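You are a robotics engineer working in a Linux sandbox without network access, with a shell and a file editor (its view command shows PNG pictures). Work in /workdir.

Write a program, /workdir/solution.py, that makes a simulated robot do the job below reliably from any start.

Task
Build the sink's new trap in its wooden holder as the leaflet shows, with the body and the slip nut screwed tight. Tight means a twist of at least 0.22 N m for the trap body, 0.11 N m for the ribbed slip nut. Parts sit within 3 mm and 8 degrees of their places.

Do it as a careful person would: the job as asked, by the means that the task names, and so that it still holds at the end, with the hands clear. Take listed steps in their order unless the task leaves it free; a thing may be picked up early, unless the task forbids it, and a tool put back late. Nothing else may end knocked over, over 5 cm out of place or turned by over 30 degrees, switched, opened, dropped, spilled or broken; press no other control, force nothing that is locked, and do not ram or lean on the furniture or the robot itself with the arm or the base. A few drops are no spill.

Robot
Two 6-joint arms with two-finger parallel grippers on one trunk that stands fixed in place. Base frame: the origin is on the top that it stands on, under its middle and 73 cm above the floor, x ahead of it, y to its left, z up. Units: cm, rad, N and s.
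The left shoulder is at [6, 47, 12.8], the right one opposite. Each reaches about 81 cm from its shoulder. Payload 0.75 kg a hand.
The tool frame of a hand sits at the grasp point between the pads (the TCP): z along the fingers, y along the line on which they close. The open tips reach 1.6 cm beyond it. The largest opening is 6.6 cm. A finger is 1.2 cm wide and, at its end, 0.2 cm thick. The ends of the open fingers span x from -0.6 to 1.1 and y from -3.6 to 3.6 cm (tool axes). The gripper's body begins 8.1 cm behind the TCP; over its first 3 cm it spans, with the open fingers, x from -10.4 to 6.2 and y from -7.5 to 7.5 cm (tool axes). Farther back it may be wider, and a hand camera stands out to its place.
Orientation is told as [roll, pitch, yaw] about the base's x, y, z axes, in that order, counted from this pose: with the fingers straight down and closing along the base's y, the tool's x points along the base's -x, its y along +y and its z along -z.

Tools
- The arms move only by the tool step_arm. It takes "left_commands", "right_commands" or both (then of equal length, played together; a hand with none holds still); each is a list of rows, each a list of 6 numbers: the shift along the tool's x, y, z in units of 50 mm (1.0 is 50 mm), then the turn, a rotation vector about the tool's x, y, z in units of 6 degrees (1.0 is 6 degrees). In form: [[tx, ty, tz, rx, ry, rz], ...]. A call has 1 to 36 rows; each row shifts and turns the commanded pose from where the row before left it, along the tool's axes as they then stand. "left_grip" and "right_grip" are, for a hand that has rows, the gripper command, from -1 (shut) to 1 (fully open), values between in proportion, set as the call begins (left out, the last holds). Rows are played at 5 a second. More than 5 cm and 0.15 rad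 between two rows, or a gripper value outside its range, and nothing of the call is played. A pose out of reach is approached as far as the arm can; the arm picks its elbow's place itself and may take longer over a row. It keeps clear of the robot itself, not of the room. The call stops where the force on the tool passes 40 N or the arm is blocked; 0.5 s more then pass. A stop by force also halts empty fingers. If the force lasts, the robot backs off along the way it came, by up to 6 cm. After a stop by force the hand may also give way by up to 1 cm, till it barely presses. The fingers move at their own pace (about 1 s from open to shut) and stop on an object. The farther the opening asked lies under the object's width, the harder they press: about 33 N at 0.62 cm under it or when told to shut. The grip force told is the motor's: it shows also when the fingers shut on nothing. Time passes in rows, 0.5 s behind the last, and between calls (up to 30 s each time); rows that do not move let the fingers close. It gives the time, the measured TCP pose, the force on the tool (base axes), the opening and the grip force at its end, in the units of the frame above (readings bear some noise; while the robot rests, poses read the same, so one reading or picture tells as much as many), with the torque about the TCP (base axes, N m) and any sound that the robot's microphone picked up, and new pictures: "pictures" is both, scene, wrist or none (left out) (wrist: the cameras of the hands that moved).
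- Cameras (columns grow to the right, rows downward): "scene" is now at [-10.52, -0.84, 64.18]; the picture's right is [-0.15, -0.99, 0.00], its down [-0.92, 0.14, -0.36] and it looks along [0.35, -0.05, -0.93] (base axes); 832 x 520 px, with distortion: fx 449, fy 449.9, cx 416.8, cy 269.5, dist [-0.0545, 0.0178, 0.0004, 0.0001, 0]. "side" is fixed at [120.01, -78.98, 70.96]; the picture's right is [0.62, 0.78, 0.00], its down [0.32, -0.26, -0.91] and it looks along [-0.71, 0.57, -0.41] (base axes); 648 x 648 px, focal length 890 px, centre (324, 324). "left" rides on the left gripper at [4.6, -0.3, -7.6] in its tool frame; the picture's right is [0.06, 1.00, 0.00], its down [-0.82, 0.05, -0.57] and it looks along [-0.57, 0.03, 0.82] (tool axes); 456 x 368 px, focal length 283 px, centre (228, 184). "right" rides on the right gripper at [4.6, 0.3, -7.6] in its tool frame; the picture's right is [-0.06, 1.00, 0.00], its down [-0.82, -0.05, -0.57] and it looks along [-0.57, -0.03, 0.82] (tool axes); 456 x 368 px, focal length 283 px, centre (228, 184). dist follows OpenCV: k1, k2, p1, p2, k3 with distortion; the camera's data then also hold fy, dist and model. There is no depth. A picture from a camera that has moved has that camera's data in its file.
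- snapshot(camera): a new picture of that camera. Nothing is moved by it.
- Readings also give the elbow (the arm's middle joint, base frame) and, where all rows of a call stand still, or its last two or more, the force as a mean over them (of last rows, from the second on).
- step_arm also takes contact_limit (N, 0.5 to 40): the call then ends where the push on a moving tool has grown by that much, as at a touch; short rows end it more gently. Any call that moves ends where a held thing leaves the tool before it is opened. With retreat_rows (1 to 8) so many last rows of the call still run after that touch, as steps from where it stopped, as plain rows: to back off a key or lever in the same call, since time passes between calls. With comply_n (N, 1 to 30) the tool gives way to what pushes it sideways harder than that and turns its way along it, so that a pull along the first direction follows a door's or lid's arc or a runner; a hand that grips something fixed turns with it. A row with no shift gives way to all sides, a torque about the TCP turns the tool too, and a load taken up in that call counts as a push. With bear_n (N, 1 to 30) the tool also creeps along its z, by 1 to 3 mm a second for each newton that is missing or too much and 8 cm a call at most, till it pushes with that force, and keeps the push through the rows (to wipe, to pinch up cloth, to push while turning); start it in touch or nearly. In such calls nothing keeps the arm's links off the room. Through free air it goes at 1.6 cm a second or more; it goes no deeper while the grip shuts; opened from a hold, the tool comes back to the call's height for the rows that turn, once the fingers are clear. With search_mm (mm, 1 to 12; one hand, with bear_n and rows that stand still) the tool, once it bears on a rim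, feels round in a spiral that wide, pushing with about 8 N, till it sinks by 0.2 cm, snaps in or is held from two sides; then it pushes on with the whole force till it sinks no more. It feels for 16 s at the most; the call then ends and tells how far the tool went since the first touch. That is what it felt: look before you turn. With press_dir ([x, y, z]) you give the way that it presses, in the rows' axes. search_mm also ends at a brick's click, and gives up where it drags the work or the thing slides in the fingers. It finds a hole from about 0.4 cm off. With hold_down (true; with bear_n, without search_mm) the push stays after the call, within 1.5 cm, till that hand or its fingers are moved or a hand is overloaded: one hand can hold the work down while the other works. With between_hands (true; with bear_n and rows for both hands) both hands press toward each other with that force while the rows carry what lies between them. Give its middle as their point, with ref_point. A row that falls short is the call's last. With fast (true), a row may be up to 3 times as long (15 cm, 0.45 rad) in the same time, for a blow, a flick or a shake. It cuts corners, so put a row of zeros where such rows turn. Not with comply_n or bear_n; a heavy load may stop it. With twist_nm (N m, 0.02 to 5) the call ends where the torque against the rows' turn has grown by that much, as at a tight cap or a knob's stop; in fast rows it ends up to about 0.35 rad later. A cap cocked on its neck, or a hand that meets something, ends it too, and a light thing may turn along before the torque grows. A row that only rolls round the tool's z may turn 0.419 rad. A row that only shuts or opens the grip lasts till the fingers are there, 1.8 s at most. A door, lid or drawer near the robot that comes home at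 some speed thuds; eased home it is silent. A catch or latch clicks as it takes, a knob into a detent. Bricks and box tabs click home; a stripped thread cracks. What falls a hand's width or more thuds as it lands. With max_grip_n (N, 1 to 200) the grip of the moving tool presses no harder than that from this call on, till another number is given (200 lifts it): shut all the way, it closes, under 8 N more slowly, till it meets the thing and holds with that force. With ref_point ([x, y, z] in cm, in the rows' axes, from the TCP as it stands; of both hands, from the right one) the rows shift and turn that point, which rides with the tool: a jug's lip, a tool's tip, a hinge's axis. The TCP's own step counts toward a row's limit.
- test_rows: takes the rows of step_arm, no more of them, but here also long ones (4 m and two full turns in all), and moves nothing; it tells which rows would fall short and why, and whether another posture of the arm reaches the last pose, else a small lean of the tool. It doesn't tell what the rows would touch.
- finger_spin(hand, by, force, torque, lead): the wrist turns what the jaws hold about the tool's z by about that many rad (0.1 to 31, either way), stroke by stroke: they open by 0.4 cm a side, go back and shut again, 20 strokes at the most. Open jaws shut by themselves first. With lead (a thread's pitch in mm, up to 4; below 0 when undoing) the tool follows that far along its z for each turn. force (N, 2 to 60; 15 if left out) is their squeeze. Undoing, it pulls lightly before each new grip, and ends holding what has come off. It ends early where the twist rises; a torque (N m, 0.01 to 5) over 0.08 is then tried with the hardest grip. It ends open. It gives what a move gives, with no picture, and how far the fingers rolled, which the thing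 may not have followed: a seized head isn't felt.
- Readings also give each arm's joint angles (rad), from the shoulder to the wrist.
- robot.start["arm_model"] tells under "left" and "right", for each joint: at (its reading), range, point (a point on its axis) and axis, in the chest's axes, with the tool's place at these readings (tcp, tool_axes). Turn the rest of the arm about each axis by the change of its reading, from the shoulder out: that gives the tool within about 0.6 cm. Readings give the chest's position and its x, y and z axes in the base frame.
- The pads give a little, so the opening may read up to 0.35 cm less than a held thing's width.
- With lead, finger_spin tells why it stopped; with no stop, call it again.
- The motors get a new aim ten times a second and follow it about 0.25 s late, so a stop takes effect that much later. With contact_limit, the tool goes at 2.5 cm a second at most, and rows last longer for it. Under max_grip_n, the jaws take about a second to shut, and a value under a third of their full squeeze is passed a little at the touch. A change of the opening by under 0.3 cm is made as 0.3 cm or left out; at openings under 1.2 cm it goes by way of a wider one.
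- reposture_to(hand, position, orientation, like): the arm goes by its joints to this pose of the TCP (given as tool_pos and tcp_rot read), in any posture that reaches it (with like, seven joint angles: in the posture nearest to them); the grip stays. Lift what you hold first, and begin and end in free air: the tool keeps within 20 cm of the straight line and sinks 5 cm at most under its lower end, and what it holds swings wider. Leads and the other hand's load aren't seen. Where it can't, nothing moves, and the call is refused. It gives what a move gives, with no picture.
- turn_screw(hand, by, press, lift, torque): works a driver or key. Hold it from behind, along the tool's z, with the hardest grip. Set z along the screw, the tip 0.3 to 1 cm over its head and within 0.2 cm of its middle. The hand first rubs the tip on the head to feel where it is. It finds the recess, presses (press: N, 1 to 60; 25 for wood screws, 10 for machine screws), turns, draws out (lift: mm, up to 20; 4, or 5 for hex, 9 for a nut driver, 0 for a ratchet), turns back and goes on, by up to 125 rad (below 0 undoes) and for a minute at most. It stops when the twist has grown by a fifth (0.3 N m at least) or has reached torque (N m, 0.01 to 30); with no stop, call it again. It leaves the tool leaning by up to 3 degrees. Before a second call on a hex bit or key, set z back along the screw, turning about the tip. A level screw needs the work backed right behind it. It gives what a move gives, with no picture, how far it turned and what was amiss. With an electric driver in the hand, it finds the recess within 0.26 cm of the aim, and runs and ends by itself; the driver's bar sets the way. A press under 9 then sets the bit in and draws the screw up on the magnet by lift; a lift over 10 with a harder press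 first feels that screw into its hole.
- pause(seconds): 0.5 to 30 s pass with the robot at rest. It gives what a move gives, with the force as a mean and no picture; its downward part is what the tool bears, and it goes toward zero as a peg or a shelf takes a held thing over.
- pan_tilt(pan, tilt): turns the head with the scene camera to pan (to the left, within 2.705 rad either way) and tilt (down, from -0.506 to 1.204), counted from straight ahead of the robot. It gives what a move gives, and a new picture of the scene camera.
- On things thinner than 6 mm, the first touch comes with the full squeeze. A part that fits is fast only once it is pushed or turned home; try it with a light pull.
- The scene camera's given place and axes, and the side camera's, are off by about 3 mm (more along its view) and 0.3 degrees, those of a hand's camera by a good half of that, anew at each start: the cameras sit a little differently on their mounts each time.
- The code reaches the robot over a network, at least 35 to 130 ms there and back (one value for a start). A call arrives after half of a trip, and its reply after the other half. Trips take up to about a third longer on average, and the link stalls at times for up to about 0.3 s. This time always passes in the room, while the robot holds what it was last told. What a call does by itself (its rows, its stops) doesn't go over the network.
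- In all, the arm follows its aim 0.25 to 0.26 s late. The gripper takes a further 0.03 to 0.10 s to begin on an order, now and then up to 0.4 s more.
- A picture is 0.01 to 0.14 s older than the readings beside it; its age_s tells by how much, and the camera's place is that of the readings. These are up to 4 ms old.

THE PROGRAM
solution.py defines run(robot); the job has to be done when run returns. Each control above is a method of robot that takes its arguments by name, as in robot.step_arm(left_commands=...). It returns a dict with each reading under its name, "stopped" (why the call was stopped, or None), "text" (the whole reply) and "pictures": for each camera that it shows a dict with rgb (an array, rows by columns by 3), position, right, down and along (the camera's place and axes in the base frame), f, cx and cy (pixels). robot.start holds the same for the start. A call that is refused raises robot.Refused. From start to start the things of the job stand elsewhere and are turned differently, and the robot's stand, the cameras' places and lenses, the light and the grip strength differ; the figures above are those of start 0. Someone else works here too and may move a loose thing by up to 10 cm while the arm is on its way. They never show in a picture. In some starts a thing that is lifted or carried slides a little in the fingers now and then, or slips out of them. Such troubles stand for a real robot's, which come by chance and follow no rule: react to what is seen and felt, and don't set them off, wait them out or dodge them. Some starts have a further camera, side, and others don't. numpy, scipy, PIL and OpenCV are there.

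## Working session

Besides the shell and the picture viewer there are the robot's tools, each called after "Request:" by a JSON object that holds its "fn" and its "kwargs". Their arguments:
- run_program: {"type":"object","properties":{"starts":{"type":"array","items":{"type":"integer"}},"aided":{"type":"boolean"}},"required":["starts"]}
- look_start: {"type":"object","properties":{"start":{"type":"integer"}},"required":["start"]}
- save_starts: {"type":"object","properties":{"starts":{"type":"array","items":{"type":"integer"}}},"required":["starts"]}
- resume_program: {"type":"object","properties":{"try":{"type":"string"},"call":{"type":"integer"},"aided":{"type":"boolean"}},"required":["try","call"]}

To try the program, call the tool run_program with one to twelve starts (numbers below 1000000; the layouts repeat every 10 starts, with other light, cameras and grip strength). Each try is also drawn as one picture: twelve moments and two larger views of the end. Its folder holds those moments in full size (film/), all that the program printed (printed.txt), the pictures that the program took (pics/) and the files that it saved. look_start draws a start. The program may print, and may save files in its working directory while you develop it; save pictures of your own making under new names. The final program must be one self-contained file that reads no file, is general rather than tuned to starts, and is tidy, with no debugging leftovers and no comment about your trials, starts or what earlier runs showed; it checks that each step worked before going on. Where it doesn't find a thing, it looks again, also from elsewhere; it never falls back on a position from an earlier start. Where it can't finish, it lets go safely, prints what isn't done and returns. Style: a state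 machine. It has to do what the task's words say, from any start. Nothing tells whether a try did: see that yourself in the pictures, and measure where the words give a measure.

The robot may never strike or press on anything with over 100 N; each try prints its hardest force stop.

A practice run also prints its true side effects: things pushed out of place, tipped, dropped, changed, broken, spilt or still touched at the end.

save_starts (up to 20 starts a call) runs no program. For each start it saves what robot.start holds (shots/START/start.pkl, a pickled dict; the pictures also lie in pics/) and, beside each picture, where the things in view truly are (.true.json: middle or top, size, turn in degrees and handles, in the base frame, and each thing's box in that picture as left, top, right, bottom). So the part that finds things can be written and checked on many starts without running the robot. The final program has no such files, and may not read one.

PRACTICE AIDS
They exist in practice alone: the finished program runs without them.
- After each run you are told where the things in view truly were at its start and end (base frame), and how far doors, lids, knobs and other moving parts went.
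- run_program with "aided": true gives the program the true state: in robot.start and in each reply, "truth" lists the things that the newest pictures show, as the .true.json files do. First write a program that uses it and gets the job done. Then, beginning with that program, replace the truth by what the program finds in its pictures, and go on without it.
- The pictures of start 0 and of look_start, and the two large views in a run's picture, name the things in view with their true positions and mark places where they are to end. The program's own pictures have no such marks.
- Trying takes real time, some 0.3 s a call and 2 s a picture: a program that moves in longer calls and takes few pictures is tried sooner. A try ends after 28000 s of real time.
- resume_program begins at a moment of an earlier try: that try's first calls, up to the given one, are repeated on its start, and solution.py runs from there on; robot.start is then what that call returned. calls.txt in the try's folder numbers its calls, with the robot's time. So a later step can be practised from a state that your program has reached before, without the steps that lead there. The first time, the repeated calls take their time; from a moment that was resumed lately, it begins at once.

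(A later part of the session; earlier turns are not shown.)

View /workdir/v/a.png

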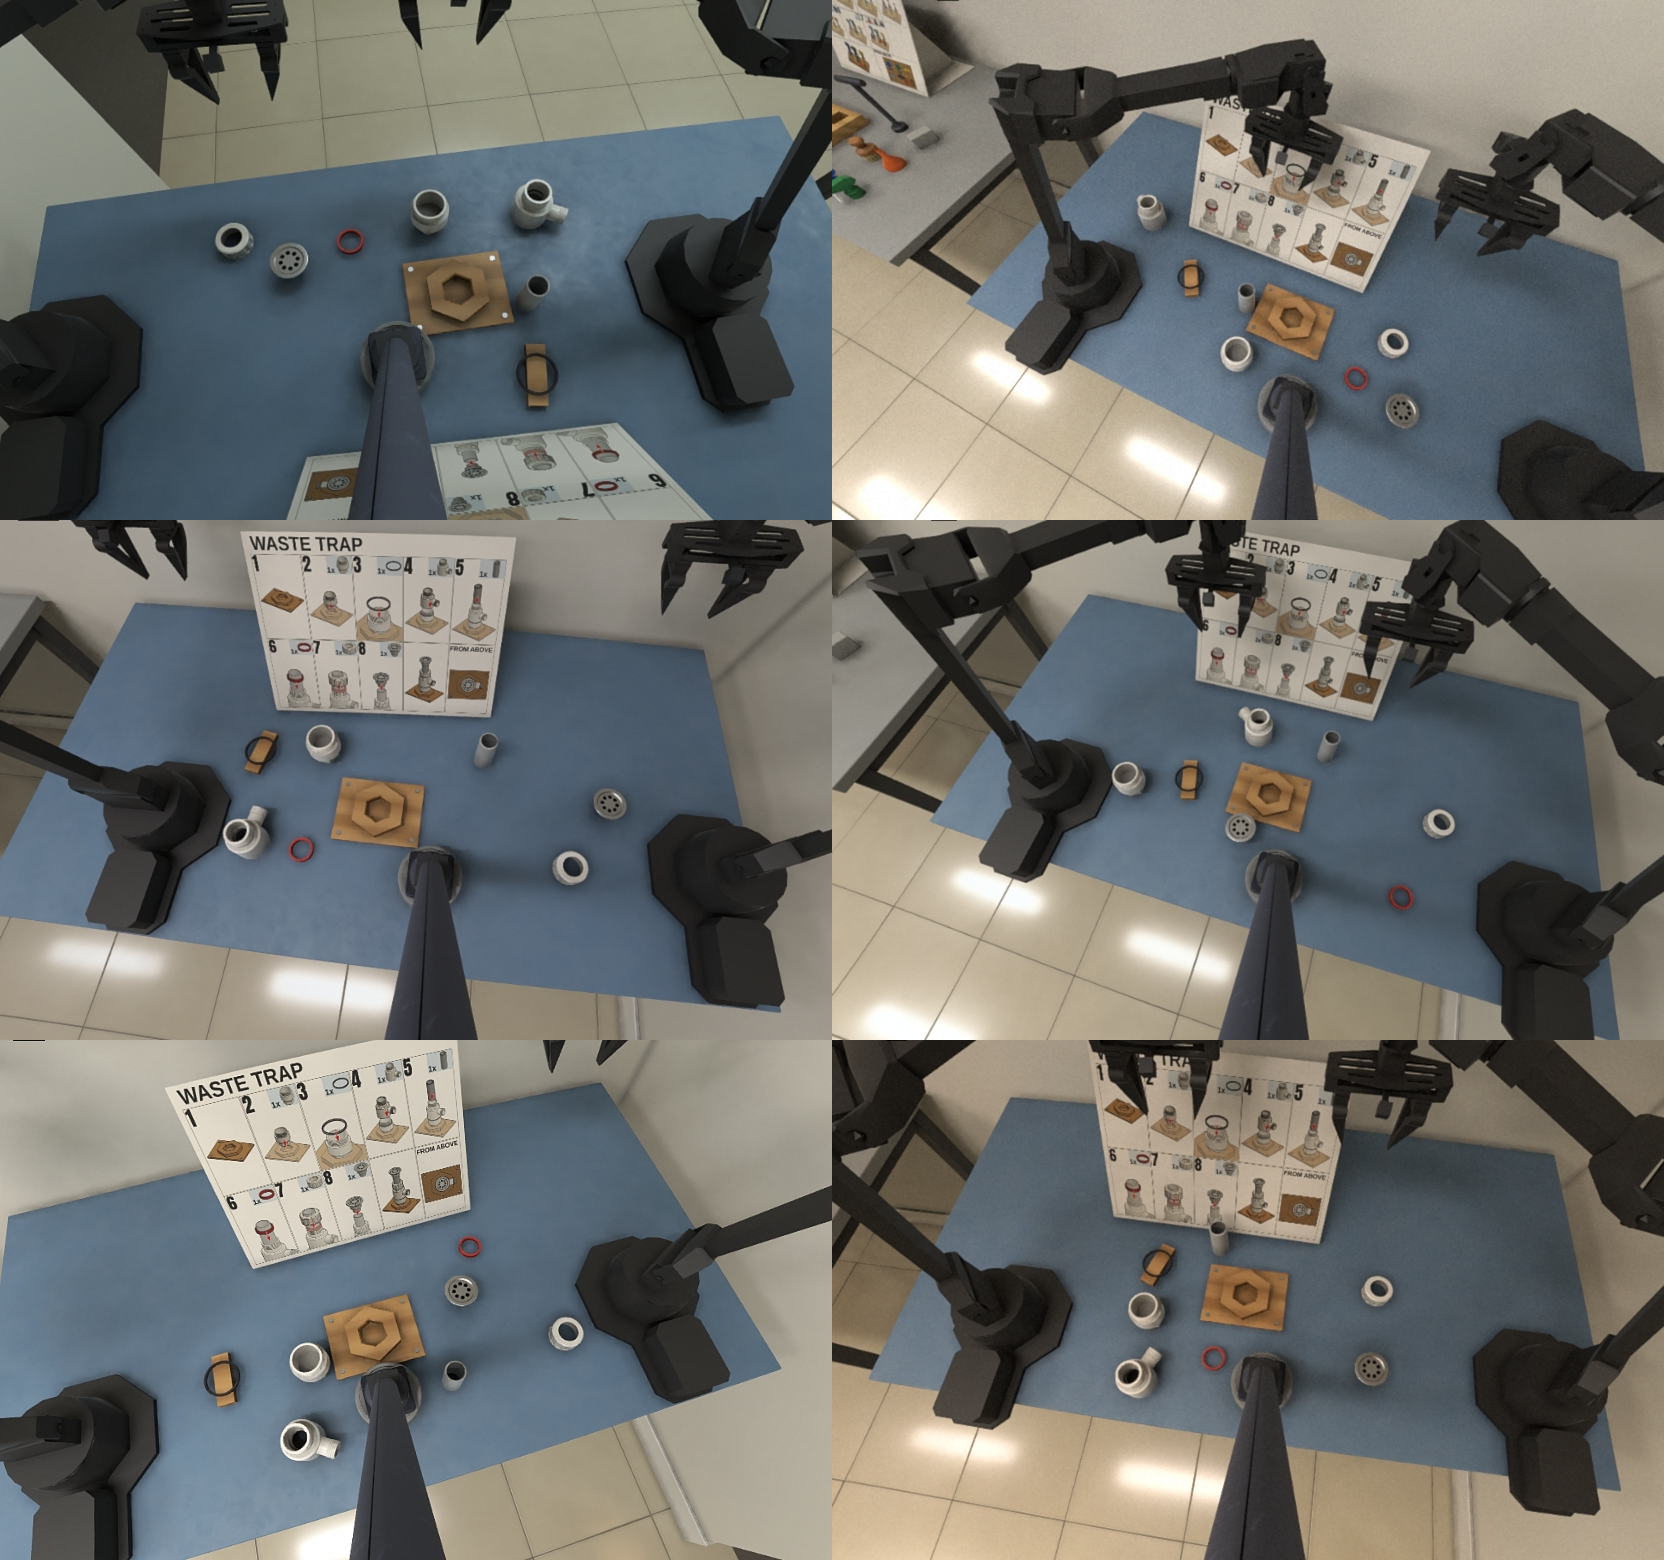

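View /workdir/v/b.png

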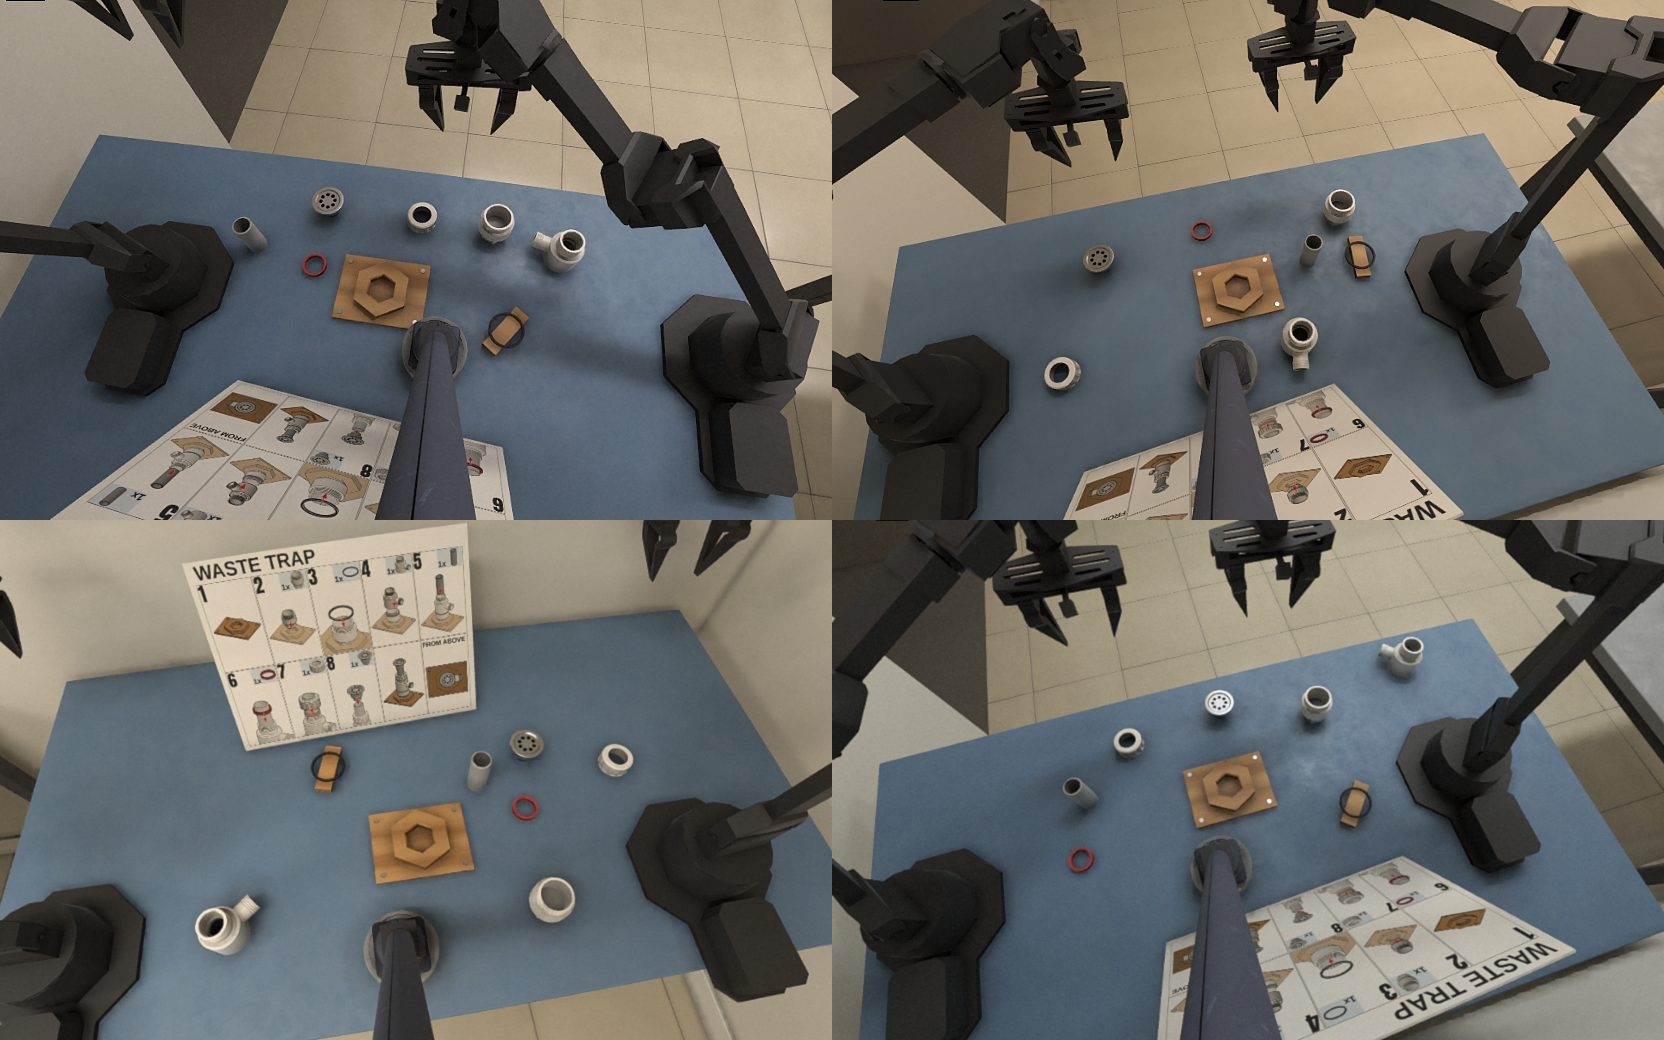

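View /workdir/v/c.png

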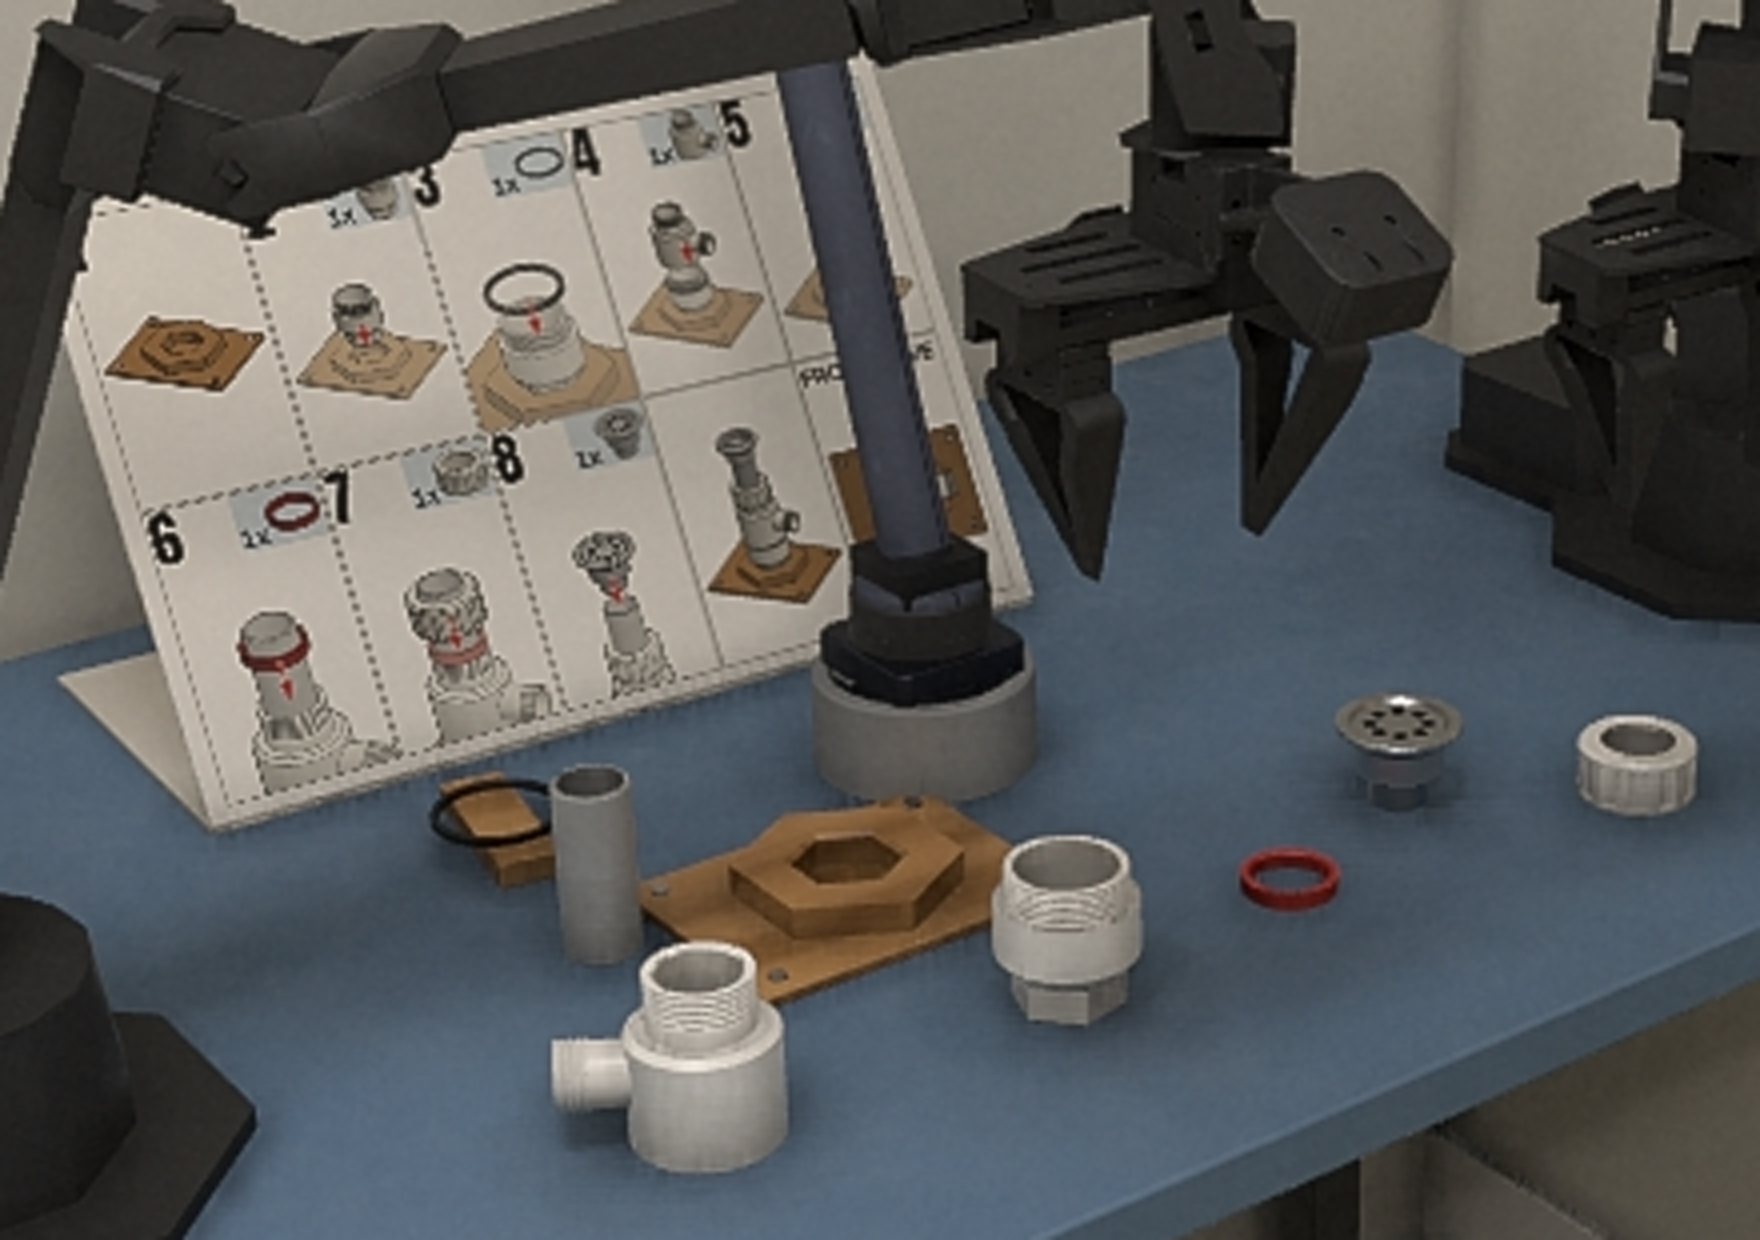

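Request:
{"fn": "look_start", "kwargs": {"start": 2}}

```text
time: 0.0
left_tool_pos: [39.51, 47.12, 23.39]
left_tcp_rot: [-0.002, 0.019, 0.0]
left_wrist_force: [-1.1, 0.3, 0.2]
left_ft_torque: [0.03, -0.04, -0.04]
left_width: 6.6
left_grasp_force: 0.2
left_joint angles: [-0.005, -0.068, 0.0, 1.632, 0.002, 1.597, -0.007]
left_elbow: [9.9, 47.01, 43.09]
right_tool_pos: [39.73, -33.6, 24.1]
right_tcp_rot: [-0.008, 0.019, 0.004]
right_wrist_force: [-0.8, 0.6, -0.2]
right_ft_torque: [-0.03, -0.01, -0.03]
right_width: 6.6
right_grasp_force: 0.0
right_joint angles: [0.379, 0.028, 0.0, 1.496, 0.0, 1.641, 0.374]
right_elbow: [12.31, -44.5, 42.6]
chest position: [0.0, 0.0, 12.81]
chest axes: [[1.0, -0.0002, 0.0], [0.0002, 1.0, 0.0], [0.0, 0.0, 1.0]]
head pan, tilt: [0.113, 1.176]
pictures: runs/002_start2/pics/000_scene.png, runs/002_start2/pics/000_right.png, runs/002_start2/pics/000_left.png, runs/002_start2/pics/000_side.png
```

```bash
cd /workdir && python3 -c "
import pickle, cv2, numpy as np
s=pickle.load(open(f'shots/2/start.pkl','rb'))
im=s['pictures']['scene']['rgb'][0:210,230:530,::-1]
cv2.imwrite('v/c.png', cv2.resize(im,None,fx=5,fy=5,interpolation=cv2.INTER_CUBIC))
for i in range(10):
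    s=pickle.load(open(f'shots/{i}/start.pkl','rb'))
    print(i,s['arm_model']['left']['point'][1], s['left_joint angles'], s['right_joint angles'], s['left_tcp_rot'], s['right_tcp_rot'], s['pictures']['left']['f'], s['pictures']['right']['f'], s['pictures']['side']['position'])
"; ls; ls pics
```

```text
0 [6.0, 47.0, 0.0] [0.894, 0.229, 0.0, 1.323, 0.002, 1.609, 0.89] [0.915, 0.353, 0.0, 0.997, 0.002, 1.815, 0.908] [0.014, 0.012, -0.003] [-0.017, 0.014, 0.007] 283.3 283.3 [120.01 -78.98  70.96]
1 [6.0, 47.0, 0.0] [0.89, 0.209, 0.0, 1.353, 0.002, 1.604, 0.885] [0.881, 0.148, 0.0, 1.435, 0.002, 1.578, 0.874] [0.017, 0.016, -0.005] [-0.014, 0.012, 0.007] 283.3 283.3 [-51.02 106.   105.  ]
2 [6.0, 47.0, 0.0] [-0.005, -0.068, 0.0, 1.632, 0.002, 1.597, -0.007] [0.379, 0.028, 0.0, 1.496, 0.0, 1.641, 0.374] [-0.002, 0.019, 0.0] [-0.008, 0.019, 0.004] 283.3 283.3 [-102.68   61.43   55.47]
3 [6.0, 47.0, 0.0] [0.717, 0.157, 0.0, 1.422, 0.0, 1.583, 0.71] [0.932, 0.407, 0.0, 1.059, 0.002, 1.698, 0.923] [0.014, 0.015, -0.005] [-0.016, 0.014, 0.007] 283.3 283.3 [-79.92  55.72  59.01]
4 [6.0, 47.0, 0.0] [0.003, -0.04, 0.0, 1.396, -0.002, 1.805, -0.007] [0.459, -0.255, 0.0, 1.595, 0.0, 1.82, 0.456] [0.002, 0.017, -0.008] [-0.009, 0.016, 0.002] 283.3 283.3 [-100.86   62.53   59.89]
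5 [6.0, 47.0, 0.0] [0.874, 0.141, 0.0, 1.211, 0.002, 1.812, 0.873] [0.925, 0.389, 0.0, 0.99, 0.0, 1.785, 0.918] [0.016, 0.014, -0.002] [-0.018, 0.014, 0.006] 283.3 283.3 [-51.42  65.58  41.26]
6 [6.0, 47.0, 0.0] [0.4, -0.379, 0.0, 1.613, 0.0, 1.925, 0.4] [1.131, 0.866, 0.0, 0.244, 0.002, 2.056, 1.119] [0.007, 0.016, 0.002] [-0.021, 0.012, 0.012] 283.3 283.3 [195.32 -64.11  94.62]
7 [6.0, 47.0, 0.0] [0.902, 0.262, 0.0, 1.276, 0.002, 1.625, 0.895] [0.721, 0.169, 0.0, 1.405, 0.002, 1.588, 0.714] [0.016, 0.014, -0.005] [-0.014, 0.016, 0.007] 283.3 283.3 [161.62 -60.45  64.2 ]
8 [6.0, 47.0, 0.0] [0.003, -0.058, 0.0, 1.51, -0.002, 1.71, -0.005] [0.073, -0.044, 0.0, 1.471, 0.0, 1.735, 0.072] [0.002, 0.019, -0.008] [-0.002, 0.019, 0.002] 283.3 283.3 [-142.04   16.29   84.96]
9 [6.0, 47.0, 0.0] [0.929, 0.428, 0.0, 0.935, 0.0, 1.803, 0.922] [0.878, 0.127, 0.0, 1.351, 0.0, 1.684, 0.873] [0.017, 0.014, -0.005] [-0.016, 0.012, 0.005] 283.3 283.3 [130.16 -65.44  41.98]
pics
runs
shots
start0
v
```

View /workdir/v/c.png

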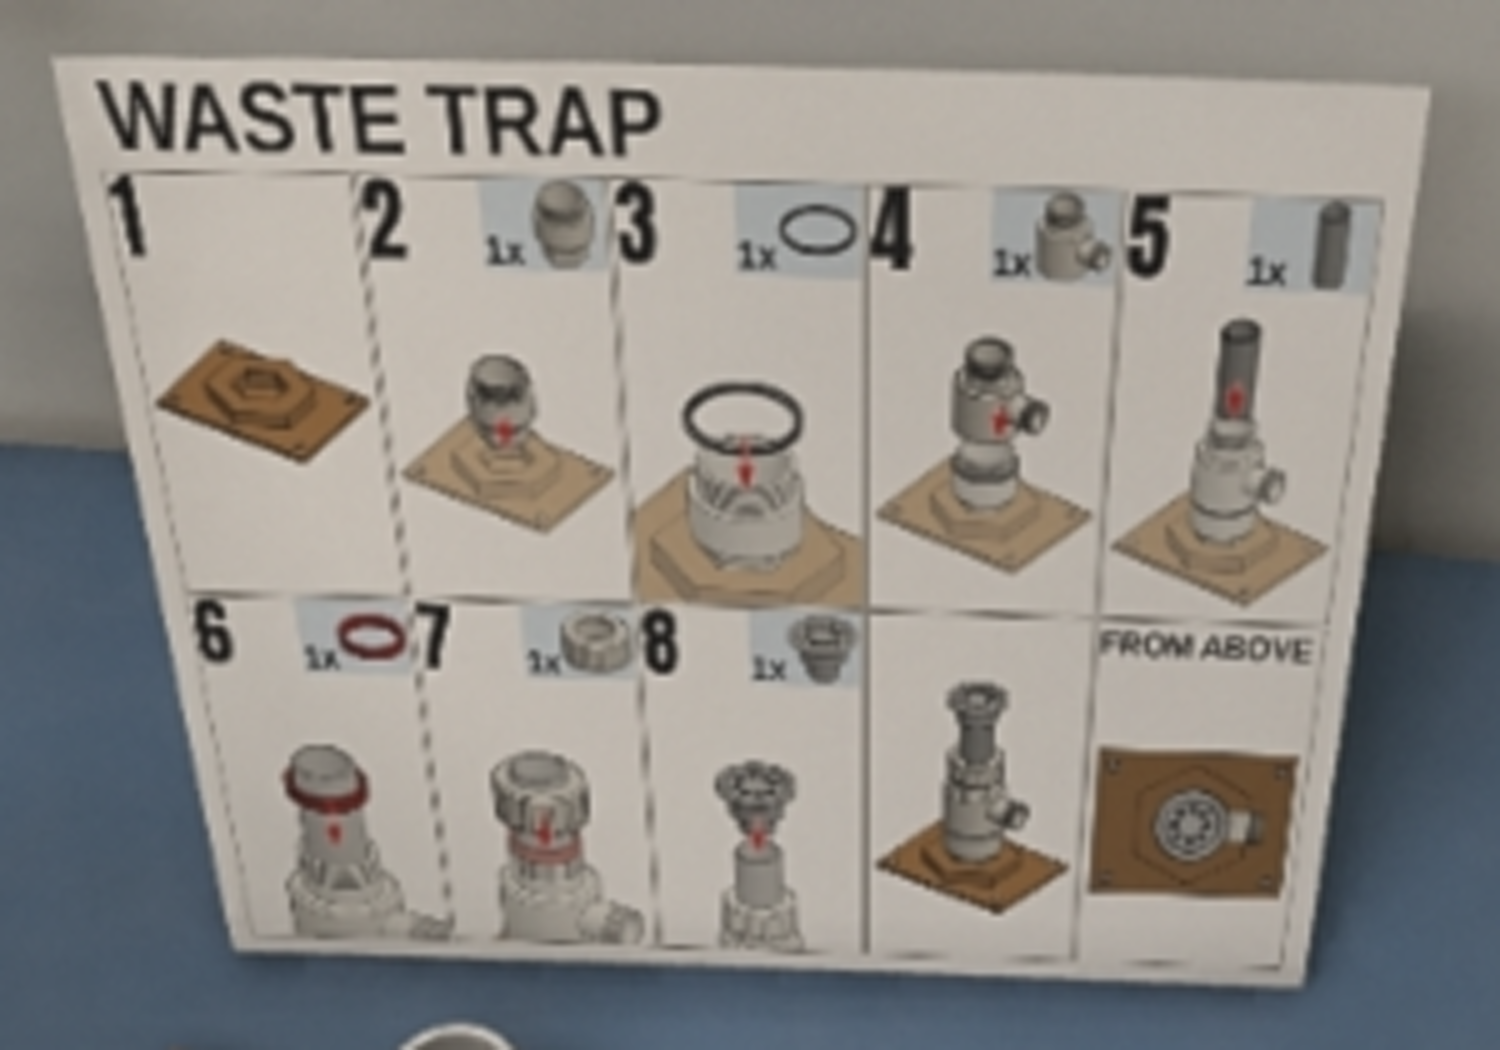

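View /workdir/runs/002_start2/pics/000_scene.png

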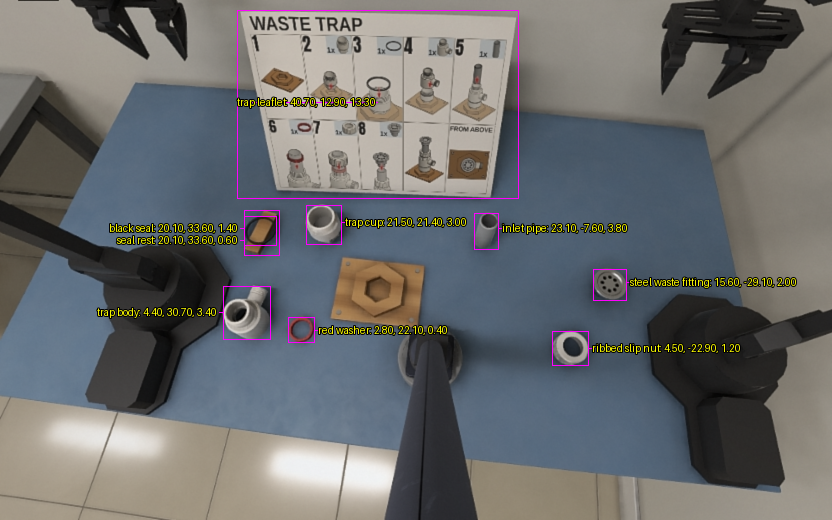

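View /workdir/runs/002_start2/pics/000_side.png

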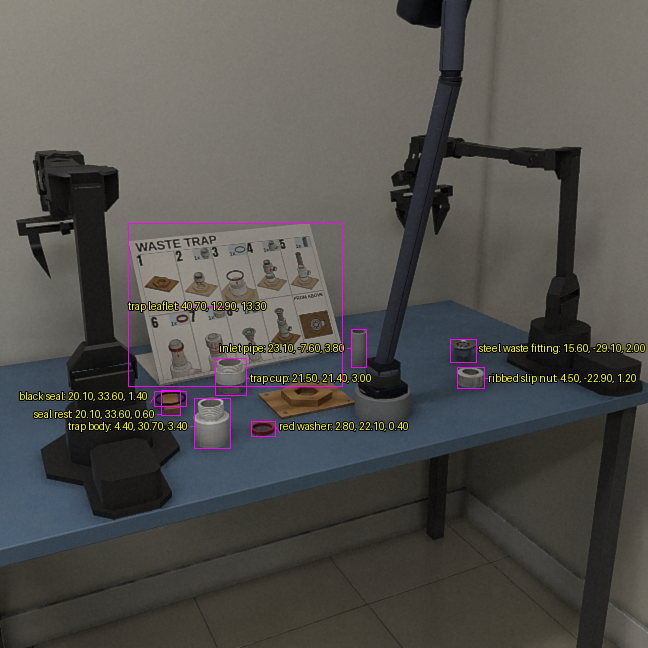

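```bash
mkdir -p /workdir/dev && cd /workdir && cat > dev/base0.py <<'EOF'
import pickle, math, time
import numpy as np
from scipy.spatial.transform import Rotation as Rot
R0 = np.diag([-1.0, 1.0, -1.0])
def rpy2R(r): return Rot.from_euler('xyz', r).as_matrix() @ R0
def R2rpy(R): return Rot.from_matrix(R @ R0).as_euler('xyz')
LOG=[]
def keep(tag, r):
    LOG.append((tag, {k:v for k,v in r.items() if k!='arm_model' or tag=='start'}))
    return r
def dump():
    pickle.dump(LOG, open('log.pkl','wb'))
class Arm:
    def __init__(s, robot, h):
        s.robot, s.h = robot, h
        s.p = np.array(robot.start[h+'_tool_pos'], float); s.R = rpy2R(robot.start[h+'_tcp_rot'])
    def rows(s, p, R, step=3.0, astep=0.12):
        p=np.array(p,float)
        rv = Rot.from_matrix(s.R.T @ R).as_rotvec()
        n = max(1, int(math.ceil(np.linalg.norm(p-s.p)/step)), int(math.ceil(np.linalg.norm(rv)/astep)))
        out=[]; Rc=s.R
        for i in range(n):
            d = Rc.T @ (p-s.p)/n
            out.append(list(d/5)+list(rv/n/math.radians(6)))
            Rc = Rc @ Rot.from_rotvec(rv/n).as_matrix()
        return [[float(x) for x in r] for r in out]
    def go(s, p, R=None, tag='', still=1, step=3.0, astep=0.12, grip=None, **kw):
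        R = s.R if R is None else R
        rows = s.rows(p,R,step,astep)+[[0.0]*6]*still
        while rows:
            part, rows = rows[:36], rows[36:]
            a={s.h+'_commands':part}
            if grip is not None: a[s.h+'_grip']=grip
            k=dict(kw)
            if rows: k.pop('pictures',None)
            r = s.robot.step_arm(**a, **k)
        s.p=np.array(p,float); s.R=R
        print(tag, s.h, 'cmd', np.round(s.p,2), np.round(R2rpy(R),3), 'got', r[s.h+'_tool_pos'], r[s.h+'_tcp_rot'], 'F', r[s.h+'_wrist_force'], 'w', r[s.h+'_width'], 'stop', r['stopped'])
        r['cmd']=(s.h,s.p.copy(),s.R.copy())
        return keep(tag, r)
EOF
cat > dev/t1.py <<'EOF'
def run(robot):
    keep('start', robot.start)
    print([m for m in dir(robot) if not m.startswith('_')])
    L, Rr = Arm(robot,'left'), Arm(robot,'right')
    T={t['name']:t for t in robot.start['truth']} if isinstance(robot.start['truth'],list) else robot.start['truth']
    print(T)
    try:
        r=Rr.go(Rr.p, tag='still'); print(r['text'])
        r=Rr.go(Rr.p, tag='still')
        r=Rr.go([21.3,-7.7,20], rpy2R([0,0,0]), tag='cup20', pictures='both'); print(r['text'])
        r=Rr.go([21.3,-7.7,12], rpy2R([0,0,0]), tag='cup12', pictures='wrist')
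        r=Rr.go([20,-24.9,13], rpy2R([0,0,0.9]), tag='body13', pictures='wrist')
        r=Rr.go([10,-10,20], rpy2R([0,0,1.4]), tag='hold20', pictures='both')
        r=Rr.go([10,-10,13], rpy2R([0,0,1.4]), tag='hold13', pictures='wrist')
        r=Rr.go([10,-10,13], rpy2R([0,0,0.7]), tag='hold13b', pictures='wrist')
        r=Rr.go([10,-10,13], rpy2R([0,0,0.0]), tag='hold13c', pictures='wrist')
        r=Rr.go([10,-10,13], rpy2R([0,0,-0.7]), tag='hold13d', pictures='wrist')
        r=Rr.go([10,-10,13], rpy2R([0,0,0.7]), tag='hold13e', pictures='wrist')
        r=Rr.go([-2,-20,13], rpy2R([0,0,1.4]), tag='seal13', pictures='both')
        r=Rr.go([20,-35,25], rpy2R([0,0,0.7]), tag='away')
        r=L.go([19.6,4.9,12], rpy2R([0,0,-1.2]), tag='wash12', pictures='both')
        r=L.go([19.6,4.9,6], rpy2R([0,0,-1.2]), tag='wash6', pictures='wrist')
        r=L.go([16.3,13.8,10], rpy2R([0,0,-1.2]), tag='fit10', pictures='wrist')
        r=L.go([22,22.8,8], rpy2R([0,0,-1.2]), tag='nut8', pictures='wrist')
        print(r['text']); print(r.get('truth'))
    finally:
        dump()
EOF
cat dev/base0.py dev/t1.py > solution.py
```

```text
(no output)
```

Request:
{"fn": "run_program", "kwargs": {"starts": [0], "aided": true}}

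```text
start 0: the program ran to its end; ended at 32 s after 17 calls; force stops 0; side effects: none; picture: runs/003_start0/film.png
truly, at the start (base frame, cm): trap cup middle [21.3, -7.7, 3.0], turned -168.0 degrees; black seal middle [-4.6, -18.8, 1.4], turned 80.0 degrees; inlet pipe middle [6.2, -20.0, 3.8], turned -115.0 degrees; red washer middle [19.6, 4.9, 0.4], turned -85.0 degrees; steel waste fitting middle [16.3, 13.8, 2.0], turned -174.0 degrees; trap body middle [20.0, -24.9, 3.4], turned -121.0 degrees; ribbed slip nut middle [22.0, 22.8, 1.2], turned 107.0 degrees
truly, at the end (base frame, cm): trap cup middle [21.3, -7.7, 3.0], turned -168.0 degrees; black seal middle [-4.6, -18.8, 1.4], turned 80.0 degrees; inlet pipe middle [6.2, -20.0, 3.8], turned -115.0 degrees; red washer middle [19.6, 4.9, 0.4], turned -85.0 degrees; steel waste fitting middle [16.3, 13.8, 2.0], turned -174.0 degrees; trap body middle [20.0, -24.9, 3.4], turned -121.0 degrees; ribbed slip nut middle [22.0, 22.8, 1.2], turned 107.0 degrees; seal rest middle [-4.6, -18.8, 0.6], turned 80.0 degrees
top None
away right cmd [ 20. -35.  25.] [0.  0.  0.7] got [19.71, -35.26, 24.68] [0.002, -0.005, 0.705] F [-2.7, 0.0, -3.5] w 6.6 stop None
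wash12 left cmd [19.6  4.9 12. ] [ 0.   0.  -1.2] got [19.85, 4.86, 12.43] [0.007, -0.007, -1.192] F [-0.3, 2.1, 1.2] w 6.6 stop None
wash6 left cmd [19.6  4.9  6. ] [ 0.   0.  -1.2] got [19.88, 4.67, 6.61] [0.007, -0.01, -1.194] F [0.7, -1.0, 2.4] w 6.6 stop None
fit10 left cmd [16.3 13.8 10. ] [ 0.   0.  -1.2] got [16.74, 13.72, 9.78] [0.007, 0.0, -1.199] F [2.2, -5.9, -0.1] w 6.6 stop None
nut8 left cmd [22.  22.8  8. ] [ 0.   0.  -1.2] got [22.07, 22.58, 8.0] [0.003, -0.002, -1.203] F [2.7, -3.6, 0.2] w 6.6 stop None
time: 32.2
left_tool_pos: [22.07, 22.58, 8.0]
left_tcp_rot: [0.003, -0.002, -1.203]
left_wrist_force: [2.7, -3.6, 0.2]
left_ft_torque: [0.06, 0.0, 0.06]
left_width: 6.6
left_grasp_force: 0.0
left_joint angles: [0.991, -0.086, 0.0, 2.189, -0.003, 1.037, -0.211]
left_elbow: [7.79, 44.2, 43.22]
right_tool_pos: [19.76, -35.23, 24.77]
right_tcp_rot: [0.004, -0.007, 0.705]
right_wrist_force: [-2.4, -0.3, -2.2]
right_ft_torque: [0.03, -0.05, -0.05]
right_width: 6.6
right_grasp_force: 0.1
right_joint angles: [0.703, -0.593, 0.0, 2.039, 0.003, 1.689, -0.002]
right_elbow: [-3.0, -54.59, 41.0]
left joints allow a turn about the tool's z of: [2.793, -3.142]
chest position: [0.0, 0.01, 12.78]
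chest axes: [[1.0, 0.0, 0.0], [0.0, 1.0, 0.0], [0.0, 0.0, 1.0]]
head pan, tilt: [-0.152, 1.206]
[{'name': 'trap cup', 'centre': [21.3, -7.7, 3.0], 'size': [5.8, 5.8, 6.0], 'yaw': -168.0, 'tilt': 0, 'foot_top_z': [0.0, 6.0]}, {'name': 'black seal', 'centre': [-4.6, -18.8, 1.4], 'size': [5.7, 5.7, 0.4], 'yaw': 80.0, 'tilt': 0, 'foot_top_z': [1.2, 1.6]}, {'name': 'inlet pipe', 'centre': [6.2, -20.0, 3.8], 'size': [3.1, 3.1, 7.5], 'yaw': -115.0, 'tilt': 0, 'foot_top_z': [0.0, 7.5]}, {'name': 'red washer', 'centre': [19.6, 4.9, 0.4], 'size': [4.0, 4.0, 0.8], 'yaw': -85.0, 'tilt': 0, 'foot_top_z': [0.0, 0.8]}, {'name': 'steel waste fitting', 'centre': [16.3, 13.8, 2.0], 'size': [5.6, 5.6, 3.9], 'yaw': -174.0, 'tilt': 0, 'foot_top_z': [0.0, 3.9]}, {'name': 'trap body', 'centre': [20.0, -24.9, 3.4], 'size': [8.2, 5.7, 6.8], 'yaw': -121.0, 'tilt': 0, 'foot_top_z': [0.0, 6.8]}, {'name': 'ribbed slip nut', 'centre': [22.0, 22.8, 1.2], 'size': [5.1, 5.1, 2.4], 'yaw': 107.0, 'tilt': 0, 'foot_top_z': [0.0, 2.4]}, {'name': 'seal rest', 'centre': [-4.6, -18.8, 0.6], 'size': [2.8, 8.5, 1.2], 'yaw': 80.0, 'tilt': 0, 'foot_top_z': [0.0, 1.2]}]
```

```bash
cd /workdir; ls -R runs/003_start0 | head -80; cat runs/003_start0/printed.txt | cut -c1-260 | grep -v -E '^(left_|right_|chest|head|time)' ; cat runs/003_start0/calls.txt | cut -c1-200 | head -8
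```

```text
runs/003_start0:
calls.txt
film
film.png
log.pkl
pics
printed.txt
solution.py

runs/003_start0/film:
00_0s.png
01_4s.png
02_4s.png
03_10s.png
04_15s.png
05_15s.png
06_20s.png
07_20s.png
08_22s.png
09_28s.png
10_28s.png
11_32s.png

runs/003_start0/pics:
000_left.json
000_left.png
000_right.json
000_right.png
000_scene.json
000_scene.png
000_side.json
000_side.png
003_right.json
003_right.png
003_scene.json
003_scene.png
004_right.json
004_right.png
005_right.json
005_right.png
006_right.json
006_right.png
006_scene.json
006_scene.png
007_right.json
007_right.png
008_right.json
008_right.png
009_right.json
009_right.png
011_right.json
011_right.png
012_right.json
012_right.png
014_right.json
014_right.png
014_scene.json
014_scene.png
016_left.json
016_left.png
016_scene.json
016_scene.png
017_left.json
017_left.png
018_left.json
018_left.png
019_left.json
019_left.png
['Refused', 'start']
{'trap cup': {'name': 'trap cup', 'centre': [21.3, -7.7, 3.0], 'size': [5.8, 5.8, 6.0], 'yaw': -168.0, 'tilt': 0, 'foot_top_z': [0.0, 6.0]}, 'black seal': {'name': 'black seal', 'centre': [-4.6, -18.8, 1.4], 'size': [5.7, 5.7, 0.4], 'yaw': 80.0, 'tilt': 0, 'fo
still right cmd [ 33.3  -11.47  25.5 ] [-0.017  0.014  0.007] got [33.23, -11.56, 25.51] [-0.021, 0.018, 0.007] F [-1.0, -2.7, -0.7] w 6.6 stop None
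right joints allow a turn about the tool's z of: [2.094, -3.84]
still right cmd [ 33.3  -11.47  25.5 ] [-0.017  0.014  0.007] got [33.24, -11.56, 25.51] [-0.021, 0.018, 0.007] F [-1.6, -2.8, -1.7] w 6.6 stop None
cup20 right cmd [21.3 -7.7 20. ] [0. 0. 0.] got [21.51, -7.64, 19.66] [-0.009, 0.0, 0.002] F [3.0, 6.8, 2.2] w 6.6 stop None
right joints allow a turn about the tool's z of: [1.745, -4.189]
cup12 right cmd [21.3 -7.7 12. ] [0. 0. 0.] got [21.46, -7.77, 12.48] [0.011, -0.007, 0.0] F [0.9, 0.7, 2.6] w 6.6 stop None
body13 right cmd [ 20.  -24.9  13. ] [0.  0.  0.9] got [20.0, -24.75, 12.99] [0.002, -0.007, 0.9] F [1.6, 3.5, 0.8] w 6.6 stop None
hold20 right cmd [ 10. -10.  20.] [0.  0.  1.4] got [10.01, -10.39, 19.87] [-0.01, 0.0, 1.391] F [0.2, -5.1, -2.3] w 6.6 stop None
hold13 right cmd [ 10. -10.  13.] [0.  0.  1.4] got [10.04, -9.99, 13.35] [-0.01, -0.012, 1.395] F [0.0, 0.6, 2.1] w 6.6 stop None
hold13b right cmd [ 10. -10.  13.] [0.  0.  0.7] got [10.09, -10.07, 13.08] [-0.007, -0.013, 0.707] F [0.3, -1.6, 0.2] w 6.6 stop None
hold13c right cmd [ 10. -10.  13.] [0. 0. 0.] got [10.09, -10.08, 13.07] [0.002, -0.014, 0.004] F [0.4, 0.8, 0.5] w 6.6 stop None
hold13d right cmd [ 10. -10.  13.] [ 0.   0.  -0.7] got [10.09, -10.09, 13.06] [0.009, -0.011, -0.691] F [0.1, -2.4, 0.8] w 6.6 stop None
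hold13e right cmd [ 10. -10.  13.] [0.  0.  0.7] got [10.1, -9.99, 13.04] [-0.005, -0.014, 0.695] F [0.7, 1.1, 1.7] w 6.6 stop None
seal13 right cmd [ -2. -20.  13.] [0.  0.  1.4] got [-1.79, -19.93, 12.73] [-0.02, -0.002, 1.389] F [-0.3, 4.8, 0.8] w 6.6 stop None
away right cmd [ 20. -35.  25.] [0.  0.  0.7] got [19.71, -35.26, 24.68] [0.002, -0.005, 0.705] F [-2.7, 0.0, -3.5] w 6.6 stop None
wash12 left cmd [19.6  4.9 12. ] [ 0.   0.  -1.2] got [19.85, 4.86, 12.43] [0.007, -0.007, -1.192] F [-0.3, 2.1, 1.2] w 6.6 stop None
wash6 left cmd [19.6  4.9  6. ] [ 0.   0.  -1.2] got [19.88, 4.67, 6.61] [0.007, -0.01, -1.194] F [0.7, -1.0, 2.4] w 6.6 stop None
fit10 left cmd [16.3 13.8 10. ] [ 0.   0.  -1.2] got [16.74, 13.72, 9.78] [0.007, 0.0, -1.199] F [2.2, -5.9, -0.1] w 6.6 stop None
nut8 left cmd [22.  22.8  8. ] [ 0.   0.  -1.2] got [22.07, 22.58, 8.0] [0.003, -0.002, -1.203] F [2.7, -3.6, 0.2] w 6.6 stop None
left joints allow a turn about the tool's z of: [2.793, -3.142]
[{'name': 'trap cup', 'centre': [21.3, -7.7, 3.0], 'size': [5.8, 5.8, 6.0], 'yaw': -168.0, 'tilt': 0, 'foot_top_z': [0.0, 6.0]}, {'name': 'black seal', 'centre': [-4.6, -18.8, 1.4], 'size': [5.7, 5.7, 0.4], 'yaw': 80.0, 'tilt': 0, 'foot_top_z': [1.2, 1.6]}, {'
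1 1.0 s step_arm
2 2.0 s step_arm
3 3.7 s step_arm
4 5.2 s step_arm
5 7.5 s step_arm
6 9.7 s step_arm
7 11.1 s step_arm
8 13.1 s step_arm
```

```bash
cd /workdir && cat > dev/mont.py <<'EOF'
import sys, cv2, numpy as np
def mont(ims, out, cols=3, scale=1.0, labels=None):
    ims=[cv2.resize(i,None,fx=scale,fy=scale,interpolation=cv2.INTER_CUBIC if scale>1 else cv2.INTER_AREA) if scale!=1 else i.copy() for i in ims]
    h=max(i.shape[0] for i in ims); w=max(i.shape[1] for i in ims)
    rows=(len(ims)+cols-1)//cols
    M=np.zeros((rows*h,cols*w,3),np.uint8)
    for k,i in enumerate(ims):
        if labels: cv2.putText(i,str(labels[k]),(4,i.shape[0]-6),cv2.FONT_HERSHEY_SIMPLEX,0.5,(0,255,255),1)
        M[k//cols*h:k//cols*h+i.shape[0],k%cols*w:k%cols*w+i.shape[1]]=i
    cv2.imwrite(out,M)
if __name__=='__main__':
    out,cols,scale=sys.argv[1],int(sys.argv[2]),float(sys.argv[3])
    fs=sys.argv[4:]
    mont([cv2.imread(f) for f in fs],out,cols,scale,[f.split('/')[-1] for f in fs])
EOF
python3 dev/mont.py v/a.png 4 1 runs/003_start0/pics/0{03,04,05,06,07,08,09,11,14}_right.png runs/003_start0/pics/0{16,18,19}_left.png
```

```text
(no output)
```

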